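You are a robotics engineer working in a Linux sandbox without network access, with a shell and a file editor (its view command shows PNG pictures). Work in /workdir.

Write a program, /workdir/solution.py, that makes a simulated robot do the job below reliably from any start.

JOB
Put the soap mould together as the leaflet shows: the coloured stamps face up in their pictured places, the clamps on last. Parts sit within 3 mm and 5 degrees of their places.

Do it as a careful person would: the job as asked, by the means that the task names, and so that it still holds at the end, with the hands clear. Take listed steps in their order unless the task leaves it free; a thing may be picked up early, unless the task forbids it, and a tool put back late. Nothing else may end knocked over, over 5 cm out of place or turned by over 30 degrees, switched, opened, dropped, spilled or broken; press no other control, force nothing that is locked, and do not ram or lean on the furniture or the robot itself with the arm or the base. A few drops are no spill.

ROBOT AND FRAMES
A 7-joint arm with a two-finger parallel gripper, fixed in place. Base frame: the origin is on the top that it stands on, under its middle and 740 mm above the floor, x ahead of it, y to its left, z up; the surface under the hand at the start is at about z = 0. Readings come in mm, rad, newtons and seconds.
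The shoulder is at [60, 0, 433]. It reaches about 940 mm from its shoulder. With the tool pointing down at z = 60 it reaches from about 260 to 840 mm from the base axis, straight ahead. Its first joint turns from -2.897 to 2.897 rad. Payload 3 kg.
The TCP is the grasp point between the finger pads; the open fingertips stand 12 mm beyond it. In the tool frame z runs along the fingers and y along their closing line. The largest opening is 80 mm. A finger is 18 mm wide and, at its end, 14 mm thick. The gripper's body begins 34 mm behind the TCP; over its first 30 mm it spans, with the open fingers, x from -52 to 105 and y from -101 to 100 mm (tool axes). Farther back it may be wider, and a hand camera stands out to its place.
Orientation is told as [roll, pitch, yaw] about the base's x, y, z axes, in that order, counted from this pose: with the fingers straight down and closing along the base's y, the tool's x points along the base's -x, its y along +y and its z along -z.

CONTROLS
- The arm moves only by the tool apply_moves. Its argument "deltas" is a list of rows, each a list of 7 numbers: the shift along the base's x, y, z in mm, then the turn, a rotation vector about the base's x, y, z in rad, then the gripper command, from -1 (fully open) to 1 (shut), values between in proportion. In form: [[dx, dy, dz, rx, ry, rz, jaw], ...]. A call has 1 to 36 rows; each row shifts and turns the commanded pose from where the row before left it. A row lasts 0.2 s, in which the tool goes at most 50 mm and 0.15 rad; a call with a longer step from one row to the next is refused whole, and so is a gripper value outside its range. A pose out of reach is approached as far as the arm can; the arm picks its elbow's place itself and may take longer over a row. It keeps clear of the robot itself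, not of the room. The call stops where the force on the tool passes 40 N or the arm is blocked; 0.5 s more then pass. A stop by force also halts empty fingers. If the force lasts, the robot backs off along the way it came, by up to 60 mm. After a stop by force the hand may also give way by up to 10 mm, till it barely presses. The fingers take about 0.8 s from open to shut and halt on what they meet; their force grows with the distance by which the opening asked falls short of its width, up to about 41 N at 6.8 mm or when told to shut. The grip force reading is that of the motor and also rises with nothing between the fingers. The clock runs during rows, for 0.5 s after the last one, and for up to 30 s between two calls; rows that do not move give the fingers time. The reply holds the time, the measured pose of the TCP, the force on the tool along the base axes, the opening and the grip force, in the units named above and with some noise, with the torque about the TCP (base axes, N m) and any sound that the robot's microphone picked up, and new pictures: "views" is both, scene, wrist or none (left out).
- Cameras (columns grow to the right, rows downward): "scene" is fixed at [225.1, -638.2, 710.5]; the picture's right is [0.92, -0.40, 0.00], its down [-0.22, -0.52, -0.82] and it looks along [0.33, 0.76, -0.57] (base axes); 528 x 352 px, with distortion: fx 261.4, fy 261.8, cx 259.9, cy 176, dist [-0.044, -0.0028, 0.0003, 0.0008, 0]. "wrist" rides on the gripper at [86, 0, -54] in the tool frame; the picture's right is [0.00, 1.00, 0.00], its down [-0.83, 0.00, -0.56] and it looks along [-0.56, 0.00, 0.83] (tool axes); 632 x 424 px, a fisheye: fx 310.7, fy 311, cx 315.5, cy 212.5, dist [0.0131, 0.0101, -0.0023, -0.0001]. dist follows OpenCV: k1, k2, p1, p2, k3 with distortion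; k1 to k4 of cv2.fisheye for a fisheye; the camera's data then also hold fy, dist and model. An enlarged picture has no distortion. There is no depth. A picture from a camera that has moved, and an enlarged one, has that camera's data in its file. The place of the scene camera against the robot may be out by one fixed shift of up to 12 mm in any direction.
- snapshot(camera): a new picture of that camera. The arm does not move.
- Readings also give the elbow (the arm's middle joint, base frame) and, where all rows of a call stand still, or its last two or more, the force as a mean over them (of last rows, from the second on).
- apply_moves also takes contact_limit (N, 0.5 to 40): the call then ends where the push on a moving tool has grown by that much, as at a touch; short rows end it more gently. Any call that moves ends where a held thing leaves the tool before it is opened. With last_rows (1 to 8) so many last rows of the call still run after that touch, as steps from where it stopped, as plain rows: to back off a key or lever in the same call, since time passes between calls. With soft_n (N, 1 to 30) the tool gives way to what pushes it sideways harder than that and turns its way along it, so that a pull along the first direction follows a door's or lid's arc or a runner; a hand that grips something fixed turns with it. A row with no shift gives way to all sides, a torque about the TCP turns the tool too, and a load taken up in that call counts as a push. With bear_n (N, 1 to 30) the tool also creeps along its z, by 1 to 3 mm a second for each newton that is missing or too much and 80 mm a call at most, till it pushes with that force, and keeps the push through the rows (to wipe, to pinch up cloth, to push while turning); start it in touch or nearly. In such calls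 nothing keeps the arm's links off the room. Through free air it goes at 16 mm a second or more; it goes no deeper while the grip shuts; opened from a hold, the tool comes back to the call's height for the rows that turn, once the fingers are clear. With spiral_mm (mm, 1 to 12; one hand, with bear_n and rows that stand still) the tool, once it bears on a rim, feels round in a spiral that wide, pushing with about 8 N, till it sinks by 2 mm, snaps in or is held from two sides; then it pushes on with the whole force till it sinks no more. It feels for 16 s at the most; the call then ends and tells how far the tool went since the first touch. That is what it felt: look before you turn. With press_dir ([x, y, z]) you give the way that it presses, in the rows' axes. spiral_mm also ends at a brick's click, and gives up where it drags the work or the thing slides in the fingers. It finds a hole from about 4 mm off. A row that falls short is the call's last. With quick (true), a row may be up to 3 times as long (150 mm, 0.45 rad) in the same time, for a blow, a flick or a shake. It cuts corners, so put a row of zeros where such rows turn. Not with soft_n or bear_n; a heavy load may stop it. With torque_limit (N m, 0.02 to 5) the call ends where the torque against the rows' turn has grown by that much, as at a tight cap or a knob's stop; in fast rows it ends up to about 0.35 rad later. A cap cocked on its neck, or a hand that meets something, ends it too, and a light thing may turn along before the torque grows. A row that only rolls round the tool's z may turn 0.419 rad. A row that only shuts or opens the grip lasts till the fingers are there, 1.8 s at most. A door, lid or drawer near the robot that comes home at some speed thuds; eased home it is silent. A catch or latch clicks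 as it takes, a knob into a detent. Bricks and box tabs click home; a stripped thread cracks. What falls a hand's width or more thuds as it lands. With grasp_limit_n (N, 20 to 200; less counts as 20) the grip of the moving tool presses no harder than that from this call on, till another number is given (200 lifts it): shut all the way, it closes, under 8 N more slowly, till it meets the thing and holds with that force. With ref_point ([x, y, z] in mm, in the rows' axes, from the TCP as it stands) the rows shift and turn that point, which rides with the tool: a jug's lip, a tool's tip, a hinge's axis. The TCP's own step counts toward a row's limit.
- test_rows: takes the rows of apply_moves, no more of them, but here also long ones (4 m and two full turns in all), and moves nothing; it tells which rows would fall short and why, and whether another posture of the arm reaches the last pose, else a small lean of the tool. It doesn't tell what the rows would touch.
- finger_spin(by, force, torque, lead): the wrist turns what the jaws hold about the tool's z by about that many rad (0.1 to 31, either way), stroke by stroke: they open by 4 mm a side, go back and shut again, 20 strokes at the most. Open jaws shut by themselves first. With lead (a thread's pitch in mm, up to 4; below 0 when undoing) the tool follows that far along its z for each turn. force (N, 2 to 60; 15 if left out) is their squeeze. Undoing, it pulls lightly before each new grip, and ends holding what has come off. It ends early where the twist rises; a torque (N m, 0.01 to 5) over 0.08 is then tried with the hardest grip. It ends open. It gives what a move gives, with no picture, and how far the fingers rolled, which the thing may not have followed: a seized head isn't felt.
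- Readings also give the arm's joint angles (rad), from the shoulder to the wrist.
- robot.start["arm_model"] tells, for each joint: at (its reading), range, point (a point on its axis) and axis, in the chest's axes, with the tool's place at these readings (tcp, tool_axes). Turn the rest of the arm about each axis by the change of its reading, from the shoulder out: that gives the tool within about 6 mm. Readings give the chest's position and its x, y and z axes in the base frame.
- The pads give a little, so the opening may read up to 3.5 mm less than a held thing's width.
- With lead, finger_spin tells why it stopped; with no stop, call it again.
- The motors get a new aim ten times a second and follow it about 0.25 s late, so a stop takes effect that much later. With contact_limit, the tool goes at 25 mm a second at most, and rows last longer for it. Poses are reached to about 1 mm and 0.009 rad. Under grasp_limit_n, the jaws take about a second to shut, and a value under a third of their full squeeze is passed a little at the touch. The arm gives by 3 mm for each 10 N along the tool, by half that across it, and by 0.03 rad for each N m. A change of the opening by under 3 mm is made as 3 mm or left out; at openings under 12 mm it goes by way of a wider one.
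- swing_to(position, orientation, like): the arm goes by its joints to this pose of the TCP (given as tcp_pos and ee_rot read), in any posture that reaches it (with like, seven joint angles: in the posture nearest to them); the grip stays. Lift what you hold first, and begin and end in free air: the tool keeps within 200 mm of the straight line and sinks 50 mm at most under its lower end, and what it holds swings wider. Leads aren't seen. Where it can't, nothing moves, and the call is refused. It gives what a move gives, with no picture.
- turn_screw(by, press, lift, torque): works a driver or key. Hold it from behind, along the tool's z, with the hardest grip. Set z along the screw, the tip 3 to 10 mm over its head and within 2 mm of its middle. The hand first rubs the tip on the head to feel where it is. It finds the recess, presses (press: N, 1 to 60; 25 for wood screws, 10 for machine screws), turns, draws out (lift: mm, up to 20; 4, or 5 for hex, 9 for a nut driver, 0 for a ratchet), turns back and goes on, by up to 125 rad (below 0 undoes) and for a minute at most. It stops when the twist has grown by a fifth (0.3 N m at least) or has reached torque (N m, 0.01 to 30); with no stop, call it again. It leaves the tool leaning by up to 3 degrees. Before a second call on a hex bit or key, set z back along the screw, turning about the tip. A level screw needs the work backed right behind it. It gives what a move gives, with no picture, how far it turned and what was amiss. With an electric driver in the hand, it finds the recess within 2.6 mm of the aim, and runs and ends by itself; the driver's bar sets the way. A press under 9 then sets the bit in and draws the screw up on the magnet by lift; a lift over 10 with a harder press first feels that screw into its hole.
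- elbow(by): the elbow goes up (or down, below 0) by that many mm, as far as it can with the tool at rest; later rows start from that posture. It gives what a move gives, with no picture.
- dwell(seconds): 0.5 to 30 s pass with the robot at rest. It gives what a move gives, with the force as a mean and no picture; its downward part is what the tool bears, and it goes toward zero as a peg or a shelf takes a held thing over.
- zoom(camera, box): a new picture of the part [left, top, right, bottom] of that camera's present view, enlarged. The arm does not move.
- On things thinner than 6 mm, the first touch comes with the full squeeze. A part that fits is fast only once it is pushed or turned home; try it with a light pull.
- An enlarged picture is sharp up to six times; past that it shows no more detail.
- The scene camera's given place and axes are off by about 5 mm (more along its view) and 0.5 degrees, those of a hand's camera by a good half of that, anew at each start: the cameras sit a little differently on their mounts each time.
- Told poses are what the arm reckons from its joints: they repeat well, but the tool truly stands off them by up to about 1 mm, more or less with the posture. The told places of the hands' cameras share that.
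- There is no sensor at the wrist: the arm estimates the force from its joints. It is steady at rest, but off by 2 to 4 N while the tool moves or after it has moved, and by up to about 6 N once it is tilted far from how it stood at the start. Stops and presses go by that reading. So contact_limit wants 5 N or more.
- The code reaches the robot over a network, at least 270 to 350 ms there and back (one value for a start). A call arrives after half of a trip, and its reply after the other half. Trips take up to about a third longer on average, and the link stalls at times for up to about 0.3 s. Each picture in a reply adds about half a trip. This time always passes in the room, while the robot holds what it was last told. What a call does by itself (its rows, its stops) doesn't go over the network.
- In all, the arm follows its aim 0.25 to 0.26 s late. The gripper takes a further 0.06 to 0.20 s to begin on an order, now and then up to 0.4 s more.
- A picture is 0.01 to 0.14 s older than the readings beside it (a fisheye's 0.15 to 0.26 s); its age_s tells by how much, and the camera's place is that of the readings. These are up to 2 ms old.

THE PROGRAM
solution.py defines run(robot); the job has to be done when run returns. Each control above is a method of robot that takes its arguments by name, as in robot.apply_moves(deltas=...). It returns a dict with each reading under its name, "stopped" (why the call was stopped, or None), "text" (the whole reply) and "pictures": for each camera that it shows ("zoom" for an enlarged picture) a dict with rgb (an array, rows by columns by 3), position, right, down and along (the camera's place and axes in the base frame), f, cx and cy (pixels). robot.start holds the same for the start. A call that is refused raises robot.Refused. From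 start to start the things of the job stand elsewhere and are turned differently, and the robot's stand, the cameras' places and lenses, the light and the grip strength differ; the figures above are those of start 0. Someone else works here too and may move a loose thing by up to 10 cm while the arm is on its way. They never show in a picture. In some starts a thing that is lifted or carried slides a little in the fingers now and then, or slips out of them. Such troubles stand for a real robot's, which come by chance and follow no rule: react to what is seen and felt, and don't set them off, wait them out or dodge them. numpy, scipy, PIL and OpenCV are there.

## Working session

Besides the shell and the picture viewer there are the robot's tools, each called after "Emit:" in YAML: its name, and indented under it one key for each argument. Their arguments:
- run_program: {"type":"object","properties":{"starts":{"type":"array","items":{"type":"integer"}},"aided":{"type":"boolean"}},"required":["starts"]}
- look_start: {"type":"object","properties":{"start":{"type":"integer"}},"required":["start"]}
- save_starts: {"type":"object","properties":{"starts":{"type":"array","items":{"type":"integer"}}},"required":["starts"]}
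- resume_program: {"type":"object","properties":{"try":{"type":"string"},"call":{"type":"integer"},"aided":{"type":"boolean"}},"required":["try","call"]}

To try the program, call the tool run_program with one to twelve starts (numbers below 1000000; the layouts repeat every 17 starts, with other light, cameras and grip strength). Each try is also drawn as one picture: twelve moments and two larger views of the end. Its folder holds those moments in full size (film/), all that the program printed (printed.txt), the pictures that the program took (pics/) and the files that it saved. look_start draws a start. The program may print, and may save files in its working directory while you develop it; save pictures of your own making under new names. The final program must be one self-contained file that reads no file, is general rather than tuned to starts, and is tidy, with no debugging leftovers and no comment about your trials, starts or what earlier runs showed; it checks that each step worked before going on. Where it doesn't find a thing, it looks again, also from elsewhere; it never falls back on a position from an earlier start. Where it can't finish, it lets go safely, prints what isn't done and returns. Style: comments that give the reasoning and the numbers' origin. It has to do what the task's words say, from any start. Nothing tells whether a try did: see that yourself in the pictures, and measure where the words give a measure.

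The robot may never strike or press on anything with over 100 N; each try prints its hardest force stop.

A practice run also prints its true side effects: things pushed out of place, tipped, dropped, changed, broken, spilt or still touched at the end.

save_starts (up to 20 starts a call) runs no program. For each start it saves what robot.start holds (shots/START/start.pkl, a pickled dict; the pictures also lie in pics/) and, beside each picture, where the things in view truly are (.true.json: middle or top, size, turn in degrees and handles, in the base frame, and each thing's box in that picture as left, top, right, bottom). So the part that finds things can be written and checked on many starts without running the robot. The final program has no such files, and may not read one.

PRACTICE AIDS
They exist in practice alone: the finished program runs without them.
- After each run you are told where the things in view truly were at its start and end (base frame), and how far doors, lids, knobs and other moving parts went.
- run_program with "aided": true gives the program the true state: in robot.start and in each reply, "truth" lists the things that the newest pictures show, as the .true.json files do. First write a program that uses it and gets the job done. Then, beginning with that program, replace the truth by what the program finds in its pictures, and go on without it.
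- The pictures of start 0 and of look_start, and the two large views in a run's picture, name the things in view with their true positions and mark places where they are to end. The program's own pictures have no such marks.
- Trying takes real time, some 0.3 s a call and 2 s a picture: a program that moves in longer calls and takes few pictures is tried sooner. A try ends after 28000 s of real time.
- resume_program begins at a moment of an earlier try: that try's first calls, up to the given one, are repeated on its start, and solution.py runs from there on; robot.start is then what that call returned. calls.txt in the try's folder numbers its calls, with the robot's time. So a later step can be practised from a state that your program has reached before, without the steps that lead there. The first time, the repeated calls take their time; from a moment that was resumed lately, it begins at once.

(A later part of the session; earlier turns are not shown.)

View /workdir/tmp/a.png

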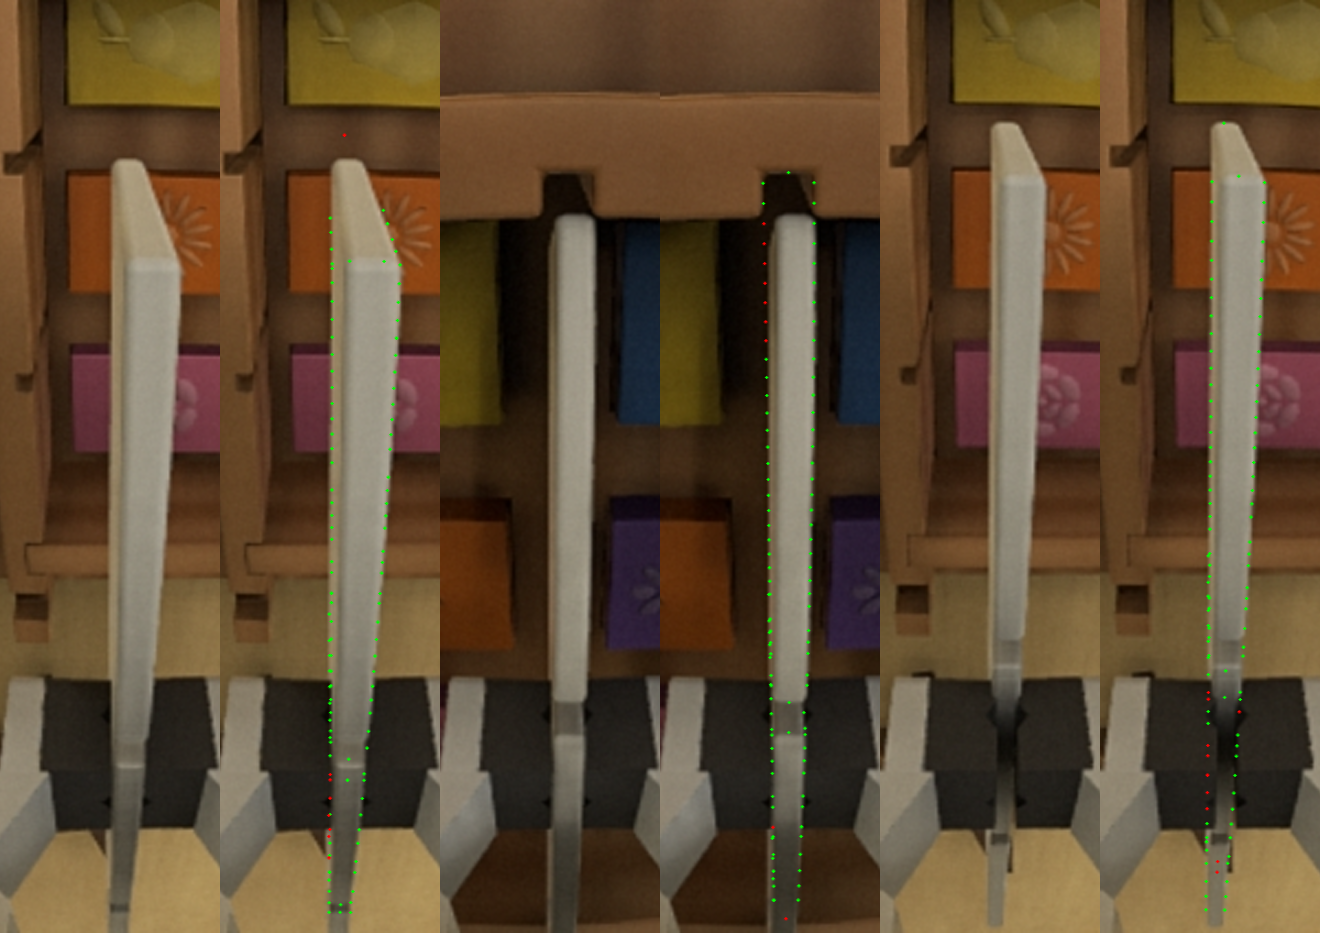

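```bash
cd /workdir && wc -l src/*.py && cat src/00_head.py src/10_geometry.py src/15_parts.py
```

```text
    19 src/00_head.py
   224 src/10_geometry.py
   165 src/15_parts.py
   332 src/20_vision.py
   158 src/25_search.py
   223 src/27_room.py
   136 src/30_arm.py
   271 src/40_plan.py
   126 src/50_work.py
   461 src/60_parts.py
    10 src/90_job.py
    38 src/95_debug.py
  2163 total
"""Assembles the soap mould of the leaflet.

Everything is found with the hand camera: box models of the parts are fitted
to the edges in its pictures.  Lengths are in mm, angles in rad, and a pose is
a 4x4 matrix in the robot's base frame unless its name says otherwise.
"""
import contextlib
import functools
import itertools
import math

import cv2
import numpy as np
from scipy.optimize import least_squares
from scipy.spatial.transform import Rotation

DEG = math.pi / 180


# ---------------------------------------------------------------- geometry

def pose(position=(0, 0, 0), rotation=None):
    result = np.eye(4)
    result[:3, 3] = position
    if rotation is not None:
        result[:3, :3] = rotation
    return result


def turn(axis, angle):
    """Rotation about the x (0), y (1) or z (2) axis."""
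    i, j = (axis + 1) % 3, (axis + 2) % 3
    result = np.eye(3)
    result[i, i] = result[j, j] = math.cos(angle)
    result[j, i] = math.sin(angle)
    result[i, j] = -result[j, i]
    return result


def from_rotvec(vector):
    return cv2.Rodrigues(np.asarray(vector, float))[0]


def to_rotvec(rotation):
    return Rotation.from_matrix(rotation).as_rotvec()


def inverse(frame):
    return pose(-frame[:3, :3].T @ frame[:3, 3], frame[:3, :3].T)


def apply(frame, points):
    return np.asarray(points, float) @ frame[:3, :3].T + frame[:3, 3]


def shifted(frame, offset):
    return pose(frame[:3, 3] + offset, frame[:3, :3])


def nudged(frame, twist):
    """The frame after a shift and a turn given in its own axes."""
    return frame @ pose(twist[:3], from_rotvec(twist[3:]))


def twist_between(start, end):
    step = inverse(start) @ end
    return np.r_[step[:3, 3], to_rotvec(step[:3, :3])]


def yaw_of(frame):
    return math.atan2(frame[1, 0], frame[0, 0])


def wrap(angle):
    return (angle + math.pi) % (2 * math.pi) - math.pi


def unit(vectors):
    return vectors / (np.linalg.norm(vectors, axis=-1, keepdims=True) + 1e-12)


class Boxes:
    """A set of oriented boxes: centres, axes (as columns) and half sizes."""

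    def __init__(self, centre=(), axes=(), half=()):
        self.centre = np.asarray(centre, float).reshape(-1, 3)
        self.axes = np.asarray(axes, float).reshape(-1, 3, 3)
        self.half = np.asarray(half, float).reshape(-1, 3)

    @staticmethod
    def spanning(*ranges):
        """Upright boxes, each given as (x0, x1, y0, y1, z0, z1)."""
        ranges = np.array(ranges, float).reshape(-1, 3, 2)
        return Boxes(ranges.mean(2), [np.eye(3)] * len(ranges),
                     abs(ranges[..., 1] - ranges[..., 0]) / 2)

    def __add__(self, other):
        return Boxes(np.r_[self.centre, other.centre], np.r_[self.axes, other.axes],
                     np.r_[self.half, other.half])

    def __len__(self):
        return len(self.centre)

    def __getitem__(self, chosen):
        return Boxes(self.centre[chosen], self.axes[chosen], self.half[chosen])

    def at(self, frame):
        return Boxes(apply(frame, self.centre), frame[:3, :3] @ self.axes, self.half)

    def grown(self, margin):
        return Boxes(self.centre, self.axes, self.half + margin)

    def cast(self, eye, rays):
        """How far each unit ray goes from the eye before it meets a box."""
        result = np.full(len(rays), np.inf)
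        for centre, axes, half in zip(self.centre, self.axes, self.half):
            to_box = centre - eye
            near = np.flatnonzero(to_box @ to_box - (rays @ to_box) ** 2 < half @ half)
            if len(near):
                rate = 1 / (rays[near] @ axes + 1e-12)
                middle, spread = (to_box @ axes) * rate, half * abs(rate)
                enter, leave = (middle - spread).max(1), (middle + spread).min(1)
                result[near] = np.minimum(result[near], np.where((enter < leave) & (leave > 0), enter, np.inf))
        return result

    def hide(self, eye, points):
        """Which of the points lie more than 1 mm behind a box's face, as seen from the eye."""
        return self.cast(eye, unit(points - eye)) < np.linalg.norm(points - eye, axis=1) - 1

    def gap(self, other, far=60.0):
        """Least distance to the other boxes, by separating axes; below 0 where they overlap."""
        offset = other.centre[None] - self.centre[:, None]
        ours = np.linalg.norm(self.half, axis=1)[:, None]
        outside = abs(np.einsum('ijk,jkl->ijl', offset, other.axes)) - other.half
        i, j = np.nonzero(np.linalg.norm(np.maximum(outside, 0), axis=2) < ours + far)
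        if not len(i):
            return far
        a, b = self.axes[i].transpose(0, 2, 1), other.axes[j].transpose(0, 2, 1)
        crossed = np.cross(a[:, :, None], b[:, None]).reshape(-1, 9, 3)
        length = np.linalg.norm(crossed, axis=2, keepdims=True)
        crossed = np.where(length > 1e-3, crossed / np.maximum(length, 1e-3), a[:, :1])
        trial = np.concatenate([a, b, crossed], 1)
        apart = (abs(trial @ offset[i, j][..., None]) - abs(trial @ self.axes[i]) @ self.half[i][..., None]
                 - abs(trial @ other.axes[j]) @ other.half[j][..., None])
        return min(far, apart.max(1).min())


class Shape:
    """A block with rectangular cuts, centred on its own frame.

    It is divided into cells along all cutting planes; the edges and the
    solid boxes both follow from those cells.
    """

    def __init__(self, size, cuts=(), rounding=0.0, marks=()):
        self.size = np.array(size, float)
        self.rounding = rounding
        self.hull = Boxes([0, 0, 0], np.eye(3), self.size / 2)
        self.cuts = cuts = np.array(cuts, float).reshape(-1, 3, 2)
        planes = [np.unique(np.clip(np.r_[cuts[:, k].ravel(), -999, 999], -half, half).round(3))
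                  for k, half in enumerate(self.size / 2)]
        middles = np.stack(np.meshgrid(*[(p[1:] + p[:-1]) / 2 for p in planes], indexing='ij'), -1)
        solid = np.ones(middles.shape[:3], bool)
        for cut in cuts:
            solid &= ~((middles > cut[:, 0]) & (middles < cut[:, 1])).all(-1)
        self._find_edges(planes, solid, marks)
        self._merge_cells(planes, solid)

    def _find_edges(self, planes, solid, marks):
        """An edge runs wherever one or three of the four cells round a grid line are solid."""
        padded, edges = np.pad(solid, 1), []
        for k in range(3):
            u, v = (k + 1) % 3, (k + 2) % 3
            cells = padded.transpose(u, v, k)
            for i, j in np.ndindex(len(planes[u]), len(planes[v])):
                rounds = [tuple(cells[i:i + 2, j:j + 2, n + 1].ravel()) for n in range(len(planes[k]) - 1)]
                first = 0
                for four, run in itertools.groupby(rounds):
                    last = first + len(list(run))
                    if sum(four) in (1, 3):
                        convex = sum(four) == 1
                        odd = four.index(convex)
                        edge = np.zeros((5, 3))
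                        edge[:2, u], edge[:2, v] = planes[u][i], planes[v][j]
                        edge[:2, k] = planes[k][[first, last]]
                        edge[4] = 1 if convex else -1
                        edge[2, u], edge[3, v] = edge[4, 0] * (1 - 2 * np.array(divmod(odd, 2)))
                        edges.append(edge)
                    first = last
        # Marks are printed lines on the top face.
        edges += [[a, b, (0, 0, 1), (0, 0, 1), (0, 0, 0)] for a, b in marks]
        edges = np.array(edges, float)
        self.edge_ends, self.edge_faces, self.edge_sense = edges[:, :2], edges[:, 2:4], edges[:, 4, 0]

    def _merge_cells(self, planes, solid):
        left, ranges = solid.copy(), []
        while left.any():
            low = np.argwhere(left)[0]
            high = low + 1
            for k in range(3):
                while high[k] < solid.shape[k]:
                    wider = high + np.eye(3, dtype=int)[k]
                    if not solid[tuple(map(slice, low, wider))].all():
                        break
                    high = wider
            left[tuple(map(slice, low, high))] = False
            ranges.append([planes[k][[low[k], high[k]]] for k in range(3)])
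        self.boxes = Boxes.spanning(*ranges)

    def corners(self, margin=0.0):
        return np.array(list(itertools.product((-.5, .5), repeat=3))) * (self.size + 2 * margin)

    def openings(self):
        """Where the cuts open in the hull's long faces: each point with a solid one on either side, and the face's normal."""
        half, triples, normals = self.size / 2, [], []
        for cut, k, side in itertools.product(self.cuts.clip(-half[:, None], half[:, None]), (1, 2), (0, 1)):
            if abs(cut[k, side]) == half[k]:
                count = 1 if np.ptp(cut[3 - k]) < 8 else 2
                for part in (np.arange(count) + 1) / (count + 1):
                    triple = np.zeros((3, 3))
                    triple[:, 0] = cut[0].mean(), cut[0, 0] - 3.5, cut[0, 1] + 3.5
                    triple[:, k], triple[:, 3 - k] = cut[k, side], cut[3 - k] @ [part, 1 - part]
                    triples.append(triple)
                    normals.append(np.eye(3)[k] * (2 * side - 1))
        return np.array(triples), np.array(normals)

    def patches(self):
        """The hull's +x, +y and +z faces cut into about 90 patches: their middles, face axes and areas."""
        pitch = math.sqrt(self.size @ np.roll(self.size, 1) / 90)
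        counts = np.maximum(1, (self.size / pitch).round().astype(int))
        middles, axes, areas = [], [], []
        for k in range(3):
            lines = [((np.arange(n) + .5) / n - .5) * size for n, size in zip(counts, self.size)]
            lines[k] = [self.size[k] / 2]
            face = list(itertools.product(*lines))
            middles += face
            axes += [k] * len(face)
            areas += [self.size.prod() / self.size[k] / len(face)] * len(face)
        return np.float32(middles), np.array(axes), np.float32(areas)


# ---------------------------------------------------------------- the parts
# Sizes were measured in enlarged pictures.  A part's x runs along its length,
# and its z is up when it sits in the mould.

THROUGH = (-999, 999)
PLAY = 0.4                 # every groove is this much wider than its part, on each side
MOULD_Y = 3.5              # the mould's middle lies behind the base's, away from the label
COLUMN, ROW = 56.0, 38.0   # pockets stand at x = 0 and +-COLUMN, y = +-ROW
SIDE_Y, END_X, CLAMP_X = 80.0, 88.0, 109.0
POCKET_DEPTH, GROOVE_DEPTH = 3.0, 8.0
SIDE_NOTCH, CLAMP_NOTCH = 10.0, 12.0


def slot(middle, width):
    return middle - width / 2 - PLAY, middle + width / 2 + PLAY


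def rectangle(x0, x1, y0, y1, z):
    corners = [(x0, y0, z), (x1, y0, z), (x1, y1, z), (x0, y1, z)]
    return list(zip(corners, corners[1:] + corners[:1]))


def rest_shape(kind, length):
    return Shape((100, length, 20), [THROUGH + slot(y, w) + (SLOT_FLOOR - 10, 99) for y, w in SLOTS[kind]], 0.8)


# The rests' slots run along x: (y, thickness of the part that fits).
SLOTS = {'long rest': ((-96, 12), (-48, 12), (0, 4), (48, 12), (96, 12)),
         'short rest': ((-63, 4), (-21, 4), (21, 12), (63, 12))}
SLOT_FLOOR = 6.0
REST_OF = {'side': 'long rest', 'clamp': 'long rest', 'long divider': 'long rest', 'end': 'short rest', 'short divider': 'short rest'}
LABEL = (-50, 50, -104.5, -91.5)
SHAPES = {
    'base': Shape((280, 217, 24),
                  [slot(x, 36.4) + slot(MOULD_Y + y, 56.4) + (12 - POCKET_DEPTH, 99)
                   for x in (-COLUMN, 0, COLUMN) for y in (-ROW, ROW)]
                  + [slot(0, 254) + slot(MOULD_Y + y, 12) + (12 - GROOVE_DEPTH, 99) for y in (-SIDE_Y, SIDE_Y)],
                  0.0, rectangle(*LABEL, 12)),
    'stamp': Shape((56, 36, 11), (), 0.5),      # +x points to the top of its motif
    # The grooves of sides and ends are in the +y face, which looks into the mould.
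    'side': Shape((254, 12, 54),
                  [slot(s * END_X, 12) + (1 - PLAY, 99) + THROUGH for s in (-1, 1)]
                  + [slot(s * COLUMN / 2, 4) + (2 - PLAY, 99) + THROUGH for s in (-1, 1)]
                  + [slot(s * CLAMP_X, 12) + THROUGH + (27 - SIDE_NOTCH, 99) for s in (-1, 1)], 0.8),
    'end': Shape((158, 12, 46), [slot(0, 4) + (2 - PLAY, 99) + THROUGH], 0.8),
    'long divider': Shape((172, 4, 46), [slot(s * COLUMN / 2, 4) + THROUGH + (-PLAY, 99) for s in (-1, 1)], 0.8),
    'short divider': Shape((156, 4, 46), [slot(0, 4) + THROUGH + (-99, PLAY)], 0.8),
    'clamp': Shape((208, 12, 28), [slot(s * SIDE_Y, 12) + THROUGH + (-99, CLAMP_NOTCH - 14) for s in (-1, 1)], 0.8),
    'long rest': rest_shape('long rest', 228),
    'short rest': rest_shape('short rest', 162),
    'leaflet': Shape((420, 1, 303)),
}
# The leaflet's sheet against the middle of its foot line: it leans back by 31 degrees.
LEAFLET_LEAN = pose((0, 78, 131), turn(0, -31 * DEG))
# Its prop comes down 193 mm behind that line; the room between the two is drawn filled.
SHAPES['leaflet'].boxes += Boxes.spanning((-215, 215, 50, 200, 0, 75), (-215, 215, 120, 200, 0, 190)).at(inverse(LEAFLET_LEAN))
MATERIAL_OF = {'base': 'wood', 'side': 'wood', 'end': 'wood', 'clamp': 'dark', 'long divider': 'white',
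               'short divider': 'white', 'long rest': 'rest', 'short rest': 'rest', 'leaflet': 'white'}


class Thing:
    """Something in the room whose pose is known or supposed.  It may ride on the base or the arm."""

    def __init__(self, kind, frame, colour=None, free=False):
        self.kind, self.colour = kind, colour
        self.free = free                         # whether it is not known to stand on the table or in a slot
        self.carrier, self.local = None, frame
        self.shape = SHAPES[kind]
        self.material = colour or MATERIAL_OF[kind]
        self.score = 1.0                         # how well the pictures bear it out

    @property
    def pose(self):
        return self.local if self.carrier is None else self.carrier.pose @ self.local

    @pose.setter
    def pose(self, frame):
        self.local = frame if self.carrier is None else inverse(self.carrier.pose) @ frame

    def ride(self, carrier):
        frame, self.carrier = self.pose, carrier
        self.pose = frame

    @property
    def name(self):
        return f'{self.colour} {self.kind}' if self.colour else self.kind

    @property
    def boxes(self):
        return self.shape.boxes.at(self.pose)

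    @property
    def hull(self):
        return self.shape.hull.at(self.pose)


def boxes_of(things):
    return sum((thing.boxes for thing in things), Boxes())


# For each kind: its way from the first touch to its seat, and how far above the seat it is
# guided well enough to be let go, should the fingers meet a neighbour first.
TRAVEL_IN_SEAT = {'stamp': (POCKET_DEPTH, 0), 'side': (GROOVE_DEPTH, 0), 'end': (46, 0), 'long divider': (46, 0),
                  'short divider': (46, 0), 'clamp': (SIDE_NOTCH + CLAMP_NOTCH, 5)}
WAYS_UP = (turn(1, -math.pi / 2), turn(0, math.pi / 2), np.eye(3))      # these bring a part's x, y or z upward
# Three motifs have a top: it is raised at these points (x, +-y) and flat at those opposite.
# The rose, the daisy and the waves look the same either way round.
MOTIF_MARKS = {'yellow': ((-7, 9), (-9, 8), (-11, 7.5)),        # the pear's belly
               'green': ((19, 2), (20, 2), (21, 1.8)),          # the sprig's top leaf
               'purple': ((12, 4), (15.5, 4), (19, 4))}         # the lavender's upper blossoms


class Place:
    """A seat in the mould, in the base's frame."""

    def __init__(self, kind, x, y, bottom, yaws, colour=None):
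        self.kind, self.colour = kind, colour
        self.depth, self.guided = TRAVEL_IN_SEAT[kind]
        position = (x, MOULD_Y + y, 12 + bottom + SHAPES[kind].size[2] / 2)
        self.poses = [pose(position, turn(2, yaw * DEG)) for yaw in yaws]
        if kind == 'end':                        # its groove runs right through, so either edge may be up
            self.poses.append(self.poses[0] @ pose(rotation=turn(1, math.pi)))
        self.name = f'{colour} {kind}' if colour else kind
        self.part = None
        self.eased = False                       # whether a part was set down for it, to get a better grip
        self.tried = None                        # the seat that a part was last brought to


def leaflet_steps():
    """The seats in the leaflet's order, step by step.  Seen from the label, +x is right and +y is back."""
    stamps = [[Place('stamp', x, y, -POCKET_DEPTH, [90] if colour in MOTIF_MARKS else [90, -90], colour)
               for x, colour in zip((-COLUMN, 0, COLUMN), colours)]
              for y, colours in ((ROW, ('pink', 'orange', 'yellow')), (-ROW, ('green', 'purple', 'blue')))]
    return stamps + [
        [Place('side', 0, s * SIDE_Y, -GROOVE_DEPTH, [90 + s * 90]) for s in (1, -1)],
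        [Place('end', s * END_X, 0, 0, [s * 90]) for s in (-1, 1)],
        [Place('long divider', 0, 0, 0, [0, 180])],
        [Place('short divider', s * COLUMN / 2, 0, 0, [90, -90]) for s in (-1, 1)],
        [Place('clamp', s * CLAMP_X, 0, 46 - SIDE_NOTCH - CLAMP_NOTCH, [90, -90]) for s in (-1, 1)]]


# ---------------------------------------------------------------- the hand
# Outline in the tool frame (z along the fingers), from the data sheet and
# from enlarged scene pictures of the hand.

CAMERA_BOX = Boxes([93, 0, -66], turn(1, -34.2 * DEG), [14.5, 15, 14.5])
HAND_BODY = (Boxes.spanning((-21, 21, -101, 101, -48, -34), (-32, 32, -104, 104, -128, -48),
                            (-55, -29, -19, 19, -86, -46), (-46, 46, -94, 46, -200, -113))
             + Boxes([56, 0, -83], turn(1, -23 * DEG), [28, 8, 7]))


def finger_boxes(opening):
    """Pads (18 x 15 mm) and the outward cranks above them."""
    y = opening / 2
    return Boxes.spanning(*[(-x, x, s * (y + y0), s * (y + y1), z0, z1) for s in (-1, 1)
                            for x, y0, y1, z0, z1 in ((9, 0, 15, -7, 12), (9.5, 6, 21, -16, -7),
                                                      (10.5, 10, 27, -34, -16))])


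STAND = Boxes.spanning((-200, 146, -130, 215, 64, 100),          # the plate that carries the robot
                       (-195, -135, 142, 202, 100, 1000))        # its pole
# The robot's foot: four crossed boxes make an octagon round the first joint, as wide as the arm keeps off it.
FOOT = Boxes([[60, 0, 270]] * 4, [turn(2, k * 45 * DEG) for k in range(4)], [[90, 37, 170]] * 4)
```

```bash
cd /workdir && cat src/20_vision.py
```

```text
# ---------------------------------------------------------------- pictures

class Camera:
    """How a camera truly sits against its told place, in its own axes."""

    def __init__(self):
        self.offset = np.eye(4)
        self.table = None                        # the table's colour as this camera sees it


class View:
    """One picture, with the means to project into it."""

    def __init__(self, picture, camera, screen=None):
        self.camera, self.lens, self.rgb = camera, picture, picture['rgb']
        self.screen = screen or Boxes()          # parts of the robot that stand in the picture
        left, _, right = np.linalg.svd(np.array([picture[k] for k in ('right', 'down', 'along')], float).T)
        self.told = pose(picture['position'], left @ right)
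        self.error = np.eye(4)                   # what the arm's reckoning is off by, for this picture
        # Logarithms make an edge in shade as strong as one in the light.
        self.log = np.log(cv2.GaussianBlur(self.rgb.astype(np.float32), (0, 0), 0.7) + 20)

    @property
    def frame(self):
        return self.told @ self.error @ self.camera.offset

    @property
    def eye(self):
        return self.frame[:3, 3]

    def project(self, points):
        """Pixel positions; points outside the lens's field get positions outside the picture."""
        local = apply(inverse(self.frame), points)
        x, y, z = local[..., 0], local[..., 1], local[..., 2]
        model, k = self.lens.get('model'), self.lens.get('dist')
        side = np.hypot(x, y) + 1e-9
        if model == 'fisheye':
            angle = np.arctan2(side, z)
            square = np.minimum(angle, 1.3) ** 2
            scale = angle * (1 + square * (k[0] + square * (k[1] + square * (k[2] + square * k[3])))) / side
            scale = np.where(angle < 1.1, scale, 10 / side)     # the picture's corners are black
            x, y = x * scale, y * scale
        else:
            z = np.maximum(z, side / 3)
            x, y = x / z, y / z
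            if model == 'radial':
                square = np.minimum(x * x + y * y, 2.5)
                scale = 1 + square * (k[0] + square * (k[1] + square * k[4]))
                x, y = (x * scale + 2 * k[2] * x * y + k[3] * (square + 2 * x * x),
                        y * scale + 2 * k[3] * x * y + k[2] * (square + 2 * y * y))
        # A plain picture's cx and cy count from its corner, an enlarged one's from its first pixel's middle.
        return np.stack([self.lens['f'] * x + self.lens['cx'],
                         self.lens.get('fy', self.lens['f']) * y + self.lens['cy']], -1) - (.5 if model else 0)

    def holds(self, pixels, margin=2):
        height, width = self.rgb.shape[:2]
        return ((pixels > margin) & (pixels < np.array([width, height]) - 1 - margin)).all(-1)

    def shows(self, points, blockers):
        seen = self.holds(self.project(points))
        seen[seen] = ~(blockers + self.screen).hide(self.eye, points[seen])
        return seen


def sample(image, pixels):
    """Bilinear values of an image at an array of pixel positions."""
    flat = pixels.reshape(-1, 2).astype(np.float32)
    count = len(flat)
    rows = np.zeros((count // 1024 + 1, 1024, 2), np.float32)      # remap takes no very long rows
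    rows.reshape(-1, 2)[:count] = flat
    values = cv2.remap(image, rows, None, cv2.INTER_LINEAR, borderMode=cv2.BORDER_REPLICATE)
    return values.reshape((-1,) + image.shape[2:])[:count].reshape(pixels.shape[:-1] + image.shape[2:])


# ---------------------------------------------------------------- colours
# A colour is (log red - log green, log green - log blue, log green).  Counted from the table's
# colour it hardly depends on the light or the camera.  For each material: middle and spread.
MATERIALS = {
    'table': ((0, 0, -.1), (.02, .035, .35)),
    'wood': ((.15, .02, -.4), (.03, .045, .3)),
    'rest': ((.08, -.03, -.7), (.025, .04, .25)),
    'dark': ((.07, -.1, -.9), (.03, .05, .25)),
    'white': ((-.1, -.26, -.05), (.04, .07, .35)),
    'pink': ((.3, -.46, -.25), (.1, .08, .35)),
    'orange': ((.35, .23, -.3), (.06, .11, .35)),
    'yellow': ((0, .48, .1), (.04, .16, .35)),
    'green': ((-.48, -.02, 0), (.12, .08, .35)),
    'purple': ((.07, -.74, -.5), (.06, .12, .35)),
    'blue': ((-.45, -.64, -.3), (.12, .1, .35)),
}
# Shade makes the three browns look like each other: (material, what it may look like, how likely on an
# upright face and on a top).  A rest's top is full of dark slots.
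SHADED = (('wood', 'rest', .7, .2), ('wood', 'dark', .45, .1), ('rest', 'dark', .7, .7), ('dark', 'rest', .6, .3))


def colours_of(log):
    return np.stack([log[..., 0] - log[..., 1], log[..., 1] - log[..., 2], log[..., 1]], -1)


def table_colour(views):
    """The commonest warm colour in the pictures; floor, walls and paper are greyer than that."""
    colours = np.concatenate([colours_of(view.log[::4, ::4]).reshape(-1, 3) for view in views])
    colours = colours[colours[:, 1] > .23]
    counts, reds, greens = np.histogram2d(colours[:, 0], colours[:, 1], 60, [(-.15, .45), (.2, .8)])
    i, j = np.unravel_index(cv2.GaussianBlur(counts, (0, 0), 1.5).argmax(), counts.shape)
    near = np.hypot(colours[:, 0] - reds[i] - .005, colours[:, 1] - greens[j] - .005) < .04
    return np.median(colours[near], 0)


def likenesses(log, table):
    """For each material, how well (0 to 1) it explains the pixels against the material that does so best."""
    colours = colours_of(log) - table
    misfit = {name: (((colours - np.float32(middle)) / np.float32(spread)) ** 2).sum(-1)
              for name, (middle, spread) in MATERIALS.items()}
    least = np.minimum(np.min(list(misfit.values()), 0), 12)     # beyond 3.5 sigma it is none of them
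    return {name: np.exp(.5 * (least - value)) for name, value in misfit.items()}


def in_shade(like, material, top=False):
    """The likeness to a material, allowing for shade."""
    return np.max([like[material]] + [chances[top] * like[other] for name, other, *chances in SHADED if name == material], 0)


# ---------------------------------------------------------------- fitting models to edges

EDGE_STEP = 0.5        # px between the samples of a profile across an edge
EDGE_FLOOR = 0.011     # log contrast per px that grain and wood figure reach by themselves


class EdgeProbe:
    """Contrast profiles across the edges that one view should show of one thing."""

    def __init__(self, thing, view, blockers, reach, spacing=9):
        self.thing, self.view = thing, view
        self.count = 0
        points, along, edge = self._choose_points(blockers, spacing)
        if not len(points):
            return
        self.count, self.points, self.edge = len(points), points, edge
        world = apply(thing.pose, points)
        self.pixels = view.project(world)
        slopes = np.stack([view.project(world + .1 * axis) - self.pixels for axis in np.eye(3)], -1) / .1
        tangent = unit((slopes @ (along @ thing.pose[:3, :3].T)[..., None])[..., 0])
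        self.normal = tangent[:, ::-1] * [1, -1]
        self.slope = (self.normal[:, None] @ slopes)[:, 0]           # px across the edge per mm
        self.scale = np.linalg.norm(self.slope, axis=1)
        # From close by a rounded edge is many pixels wide, so it is sampled more coarsely.
        self.step = EDGE_STEP * np.clip(self.scale / 3, 1, 4)[:, None]
        span = math.ceil(np.clip(np.median((reach * self.scale + 1.5) / self.step[:, 0]), 6, 120))
        self.offsets = np.arange(-span, span + 1) * self.step
        across = np.arange(-span - 3, span + 4) * self.step
        grid = (self.pixels[:, None, None] + across[:, :, None, None] * self.normal[:, None, None]
                + np.linspace(-.4, .4, 5)[:, None] * spacing * tangent[:, None, None])
        profile = sample(view.log, grid).mean(2)
        profile = (profile[:, :-2] + 2 * profile[:, 1:-1] + profile[:, 2:]) / 4
        change = (profile[:, 4:] - profile[:, :-4]) / (4 * EDGE_STEP)
        # Wood on wood often differs in hue alone, so hue counts double.
        grey = change.mean(2, keepdims=True)
        self.contrast = np.sqrt(grey[..., 0] ** 2 + 4 * ((change - grey) ** 2).mean(2))
        # On the logarithms a blurred step would seem to lie towards its dark side.
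        self.steepness = self.contrast * np.exp(profile.mean(2))[:, 2:-2]
        # A stamp's own edges have its colour on one side; those of its pocket, close by, have not.
        self.own = np.ones(self.contrast.shape)
        if thing.colour:
            like = likenesses(profile, view.camera.table)[thing.colour]
            self.own = .15 + .85 * np.maximum(like[:, 4:], like[:, :-4])
        # The points of one edge share their errors, so a long edge counts as a few only.
        self.share = 1 / np.sqrt(np.maximum(1, np.bincount(edge)[edge] / 3))

    def _choose_points(self, blockers, spacing):
        shape, frame, view = self.thing.shape, self.thing.pose, self.view
        eye = apply(inverse(frame), view.eye)
        start, end = shape.edge_ends[:, 0], shape.edge_ends[:, 1]
        length = np.linalg.norm(end - start, axis=1)
        direction = (end - start) / length[:, None]
        nearest = start + direction * np.clip(((eye - start) * direction).sum(1), 0, length)[:, None]
        step = np.maximum(np.linalg.norm(nearest - eye, axis=1), 40) * spacing / view.lens['f']
        counts = np.maximum(1, ((length - 2 * shape.rounding) / step).astype(int))
        edge = np.repeat(np.arange(len(counts)), counts)
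        part = (np.arange(len(edge)) - (np.cumsum(counts) - counts)[edge] + .5) / counts[edge]
        points = start[edge] + (end - start)[edge] * part[:, None]
        along, faces, sense = direction[edge], shape.edge_faces[edge], shape.edge_sense[edge]
        to_eye = unit(eye - points)
        facing = (faces @ to_eye[..., None])[..., 0]
        sideways = np.linalg.norm(np.cross(to_eye, along), axis=1)
        pixel_length = length[edge] * sideways * view.lens['f'] / np.linalg.norm(eye - points, axis=1)
        # Where an edge runs away from the eye, its points are thinned to an even spacing in the picture.
        strides = np.cumsum(np.minimum(pixel_length / counts[edge] / spacing * 1.3, 1))
        keep = (np.where(sense > 0, facing.max(1) > .05, facing.min(1) > .15) & (np.diff(np.floor(strides + .5), prepend=0) > 0)
                & (sideways > .25) & (pixel_length > .8 * spacing))
        # A rounded edge shows where the sight line grazes it, or else along its crown.
        crown = unit(faces.sum(1))
        graze = unit(np.cross(to_eye, along))
        graze *= np.sign((graze * crown).sum(1))[:, None]
        outward = np.where((facing.min(1) < .05)[:, None], graze, crown)
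        clear = points + .4 * crown
        points = points + shape.rounding * (sense > 0)[:, None] * (outward - faces.sum(1))
        keep[keep] = view.holds(view.project(apply(frame, points[keep])), 5)
        keep[keep] = view.shows(apply(frame, clear[keep]), blockers + self.thing.boxes)
        return points[keep], along[keep], edge[keep]

    def jacobian(self, frame, world):
        """Pixels across each edge per twist of a frame that carries the points."""
        slope = self.slope @ frame[:3, :3]
        return np.c_[slope, np.cross(apply(inverse(frame), world), slope)]

    def peaks(self, count=4):
        """Offsets and strengths (0 to 1) of the clearest steps in each profile."""
        before, middle, after = self.steepness[:, :-2], self.steepness[:, 1:-1], self.steepness[:, 2:]
        height = (self.contrast * (self.contrast > EDGE_FLOOR) * self.own)[:, 1:-1] * (middle >= before) * (middle > after)
        best = np.argsort(-height, axis=1)[:, :count]
        fraction = (before - after) / (2 * np.minimum(before - 2 * middle + after, -1e-9))
        offset = np.take_along_axis(self.offsets[:, 1:-1] + self.step * fraction.clip(-1, 1), best, 1)
        height = np.take_along_axis(height, best, 1)
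        # Sharpening rings a strong edge with weak ones; they count for little.
        return offset, height / (height + 2 * EDGE_FLOOR) * np.sqrt(height / (height[:, :1] + 1e-9))


class Unknown:
    """A pose that a fit may change, and how far (one sigma for each twist axis) it may be off."""

    def __init__(self, owner, field, sigma):
        self.owner, self.field, self.sigma = owner, field, np.maximum(sigma, 1e-6)
        self.prior = self.value

    @property
    def value(self):
        return getattr(self.owner, self.field)

    def move(self, twist):
        setattr(self.owner, self.field, nudged(self.value, twist))


def fit(things, views, unknowns, others=(), reaches=(4, 1.5, .8)):
    """Moves the unknowns till the things' edges lie on those in the views.

    reaches: how far (mm) to search for the edges, round by round.  Returns the last probes.
    """
    index = {id(unknown.owner): 6 * n for n, unknown in enumerate(unknowns)}
    stiffness = np.concatenate([unknown.sigma for unknown in unknowns]) ** -2.0
    probes = []
    for reach in reaches:
        probes = []
        for thing in things:
            blockers = boxes_of(t for t in (*things, *others) if t is not thing)
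            probes += [EdgeProbe(thing, view, blockers, reach) for view in views]
        probes = [probe for probe in probes if probe.count]
        if not probes:
            break
        rows = []
        for probe in probes:
            world, view = apply(probe.thing.pose, probe.points), probe.view
            block = np.zeros((probe.count, len(stiffness)))
            moving = [(thing, thing.pose, 1) for thing in (probe.thing, probe.thing.carrier) if thing]
            for owner, frame, sign in moving + [(view.camera, view.frame, -1), (view, view.told @ view.error, -1)]:
                if id(owner) in index:
                    block[:, index[id(owner)]:index[id(owner)] + 6] = sign * probe.jacobian(frame, world)
            rows.append(block)
        jacobian = np.concatenate(rows)
        offset, strength = (np.concatenate(part) for part in zip(*(probe.peaks() for probe in probes)))
        scale = np.concatenate([probe.scale for probe in probes])
        share = np.concatenate([probe.share for probe in probes])
        noise = np.hypot(.35, .12 * scale)             # px: the picture's and the model's own error
        drift = np.concatenate([twist_between(unknown.prior, unknown.value) for unknown in unknowns])
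        twist = np.zeros(len(stiffness))
        # The gate narrows step by step, so that each point settles on the step that agrees with the rest.
        for gate in np.geomspace(reach / 2, reach / 12, 10):
            width = np.hypot(gate * scale, noise)[:, None]
            miss = offset - (jacobian @ twist)[:, None]
            belief = strength * np.exp(-.5 * (miss / width) ** 2)
            best = belief.argmax(1)[:, None]
            weight = np.take_along_axis(belief, best, 1)[:, 0] * share / noise ** 2
            target = np.take_along_axis(offset, best, 1)[:, 0]
            twist = np.linalg.solve(jacobian.T @ (weight[:, None] * jacobian) + np.diag(stiffness),
                                    jacobian.T @ (weight * target) - stiffness * drift)
        for n, unknown in enumerate(unknowns):
            unknown.move(twist[6 * n:6 * n + 6])
        miss = offset - (jacobian @ twist)[:, None]
        agreed = (strength * (abs(miss) < 2.5 * noise[:, None])).max(1)
        best = (strength * np.exp(-.5 * (miss / (2 * noise[:, None])) ** 2)).argmax(1)[:, None]
        bounds = np.cumsum([probe.count for probe in probes])[:-1]
        for probe, part, left in zip(probes, np.split(agreed, bounds),
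                                     np.split(np.take_along_axis(miss, best, 1)[:, 0], bounds)):
            probe.agreed, probe.miss = part, left
    return probes


def agreement(thing, probes):
    """The share (0 to 1) of the thing's visible edges that a fit has found."""
    probes = [probe for probe in probes if probe.thing is thing]
    if sum(probe.count for probe in probes) < 8:
        return 0.0
    # Each direction of edges has a say of its own: else the long ones would outvote a plank's ends.
    direction = np.concatenate([abs(np.diff(thing.shape.edge_ends[probe.edge], axis=1)[:, 0]).argmax(1) for probe in probes])
    share = np.concatenate([probe.share for probe in probes])
    return np.average(np.concatenate([probe.agreed for probe in probes]),
                      weights=share / np.sqrt(np.bincount(direction, share)[direction] + 3))


def refine(thing, views, others, reaches):
    """Fits one thing and returns the agreement.  Unless it is free, it only slides and turns on what it stands on."""
    level, shift = (abs(thing.pose[2, :3]) < .7) * (not thing.free), reaches[0] / 2
    spin = min(shift / thing.shape.size.max() * 2, .06)
    sigma = np.r_[np.where(level | thing.free, shift, .5), np.where(level, .003, spin)]
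    return agreement(thing, fit([thing], views, [Unknown(thing, 'local', sigma)], others, reaches))


# ---------------------------------------------------------------- motifs

MOTIF_CONTRAST = .07   # half of what the faintest motif shows against its face


def paleness(stamp, view, points):
    """The raised motif is paler than the stamp's face, in light and shade alike."""
    on_top = np.c_[points, np.full(len(points), np.sign(stamp.pose[2, 2]) * stamp.shape.size[2] / 2)]
    values = sample(view.log, view.project(apply(stamp.pose, on_top)))
    return values.min(1) - values.max(1)


def turn_to_motif(stamp, view):
    """Turns the model of a flat-lying stamp so that its motif is where the picture shows it."""
    field = np.array(list(itertools.product(np.arange(-20, 21), np.arange(-12, 13))))
    plain = np.percentile(paleness(stamp, view, field), [40, 94])
    face_up = plain[1] - plain[0] > MOTIF_CONTRAST
    if face_up != (stamp.pose[2, 2] > 0):
        stamp.pose = stamp.pose @ pose(rotation=turn(0, math.pi))
    if face_up and stamp.colour in MOTIF_MARKS:
        marks = np.array([(x + dx, s * y) for x, y in MOTIF_MARKS[stamp.colour] for s in (-1, 1) for dx in (-1, 0, 1)])
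        if paleness(stamp, view, marks).mean() < paleness(stamp, view, -marks).mean():
            stamp.pose = stamp.pose @ pose(rotation=turn(2, math.pi))
```

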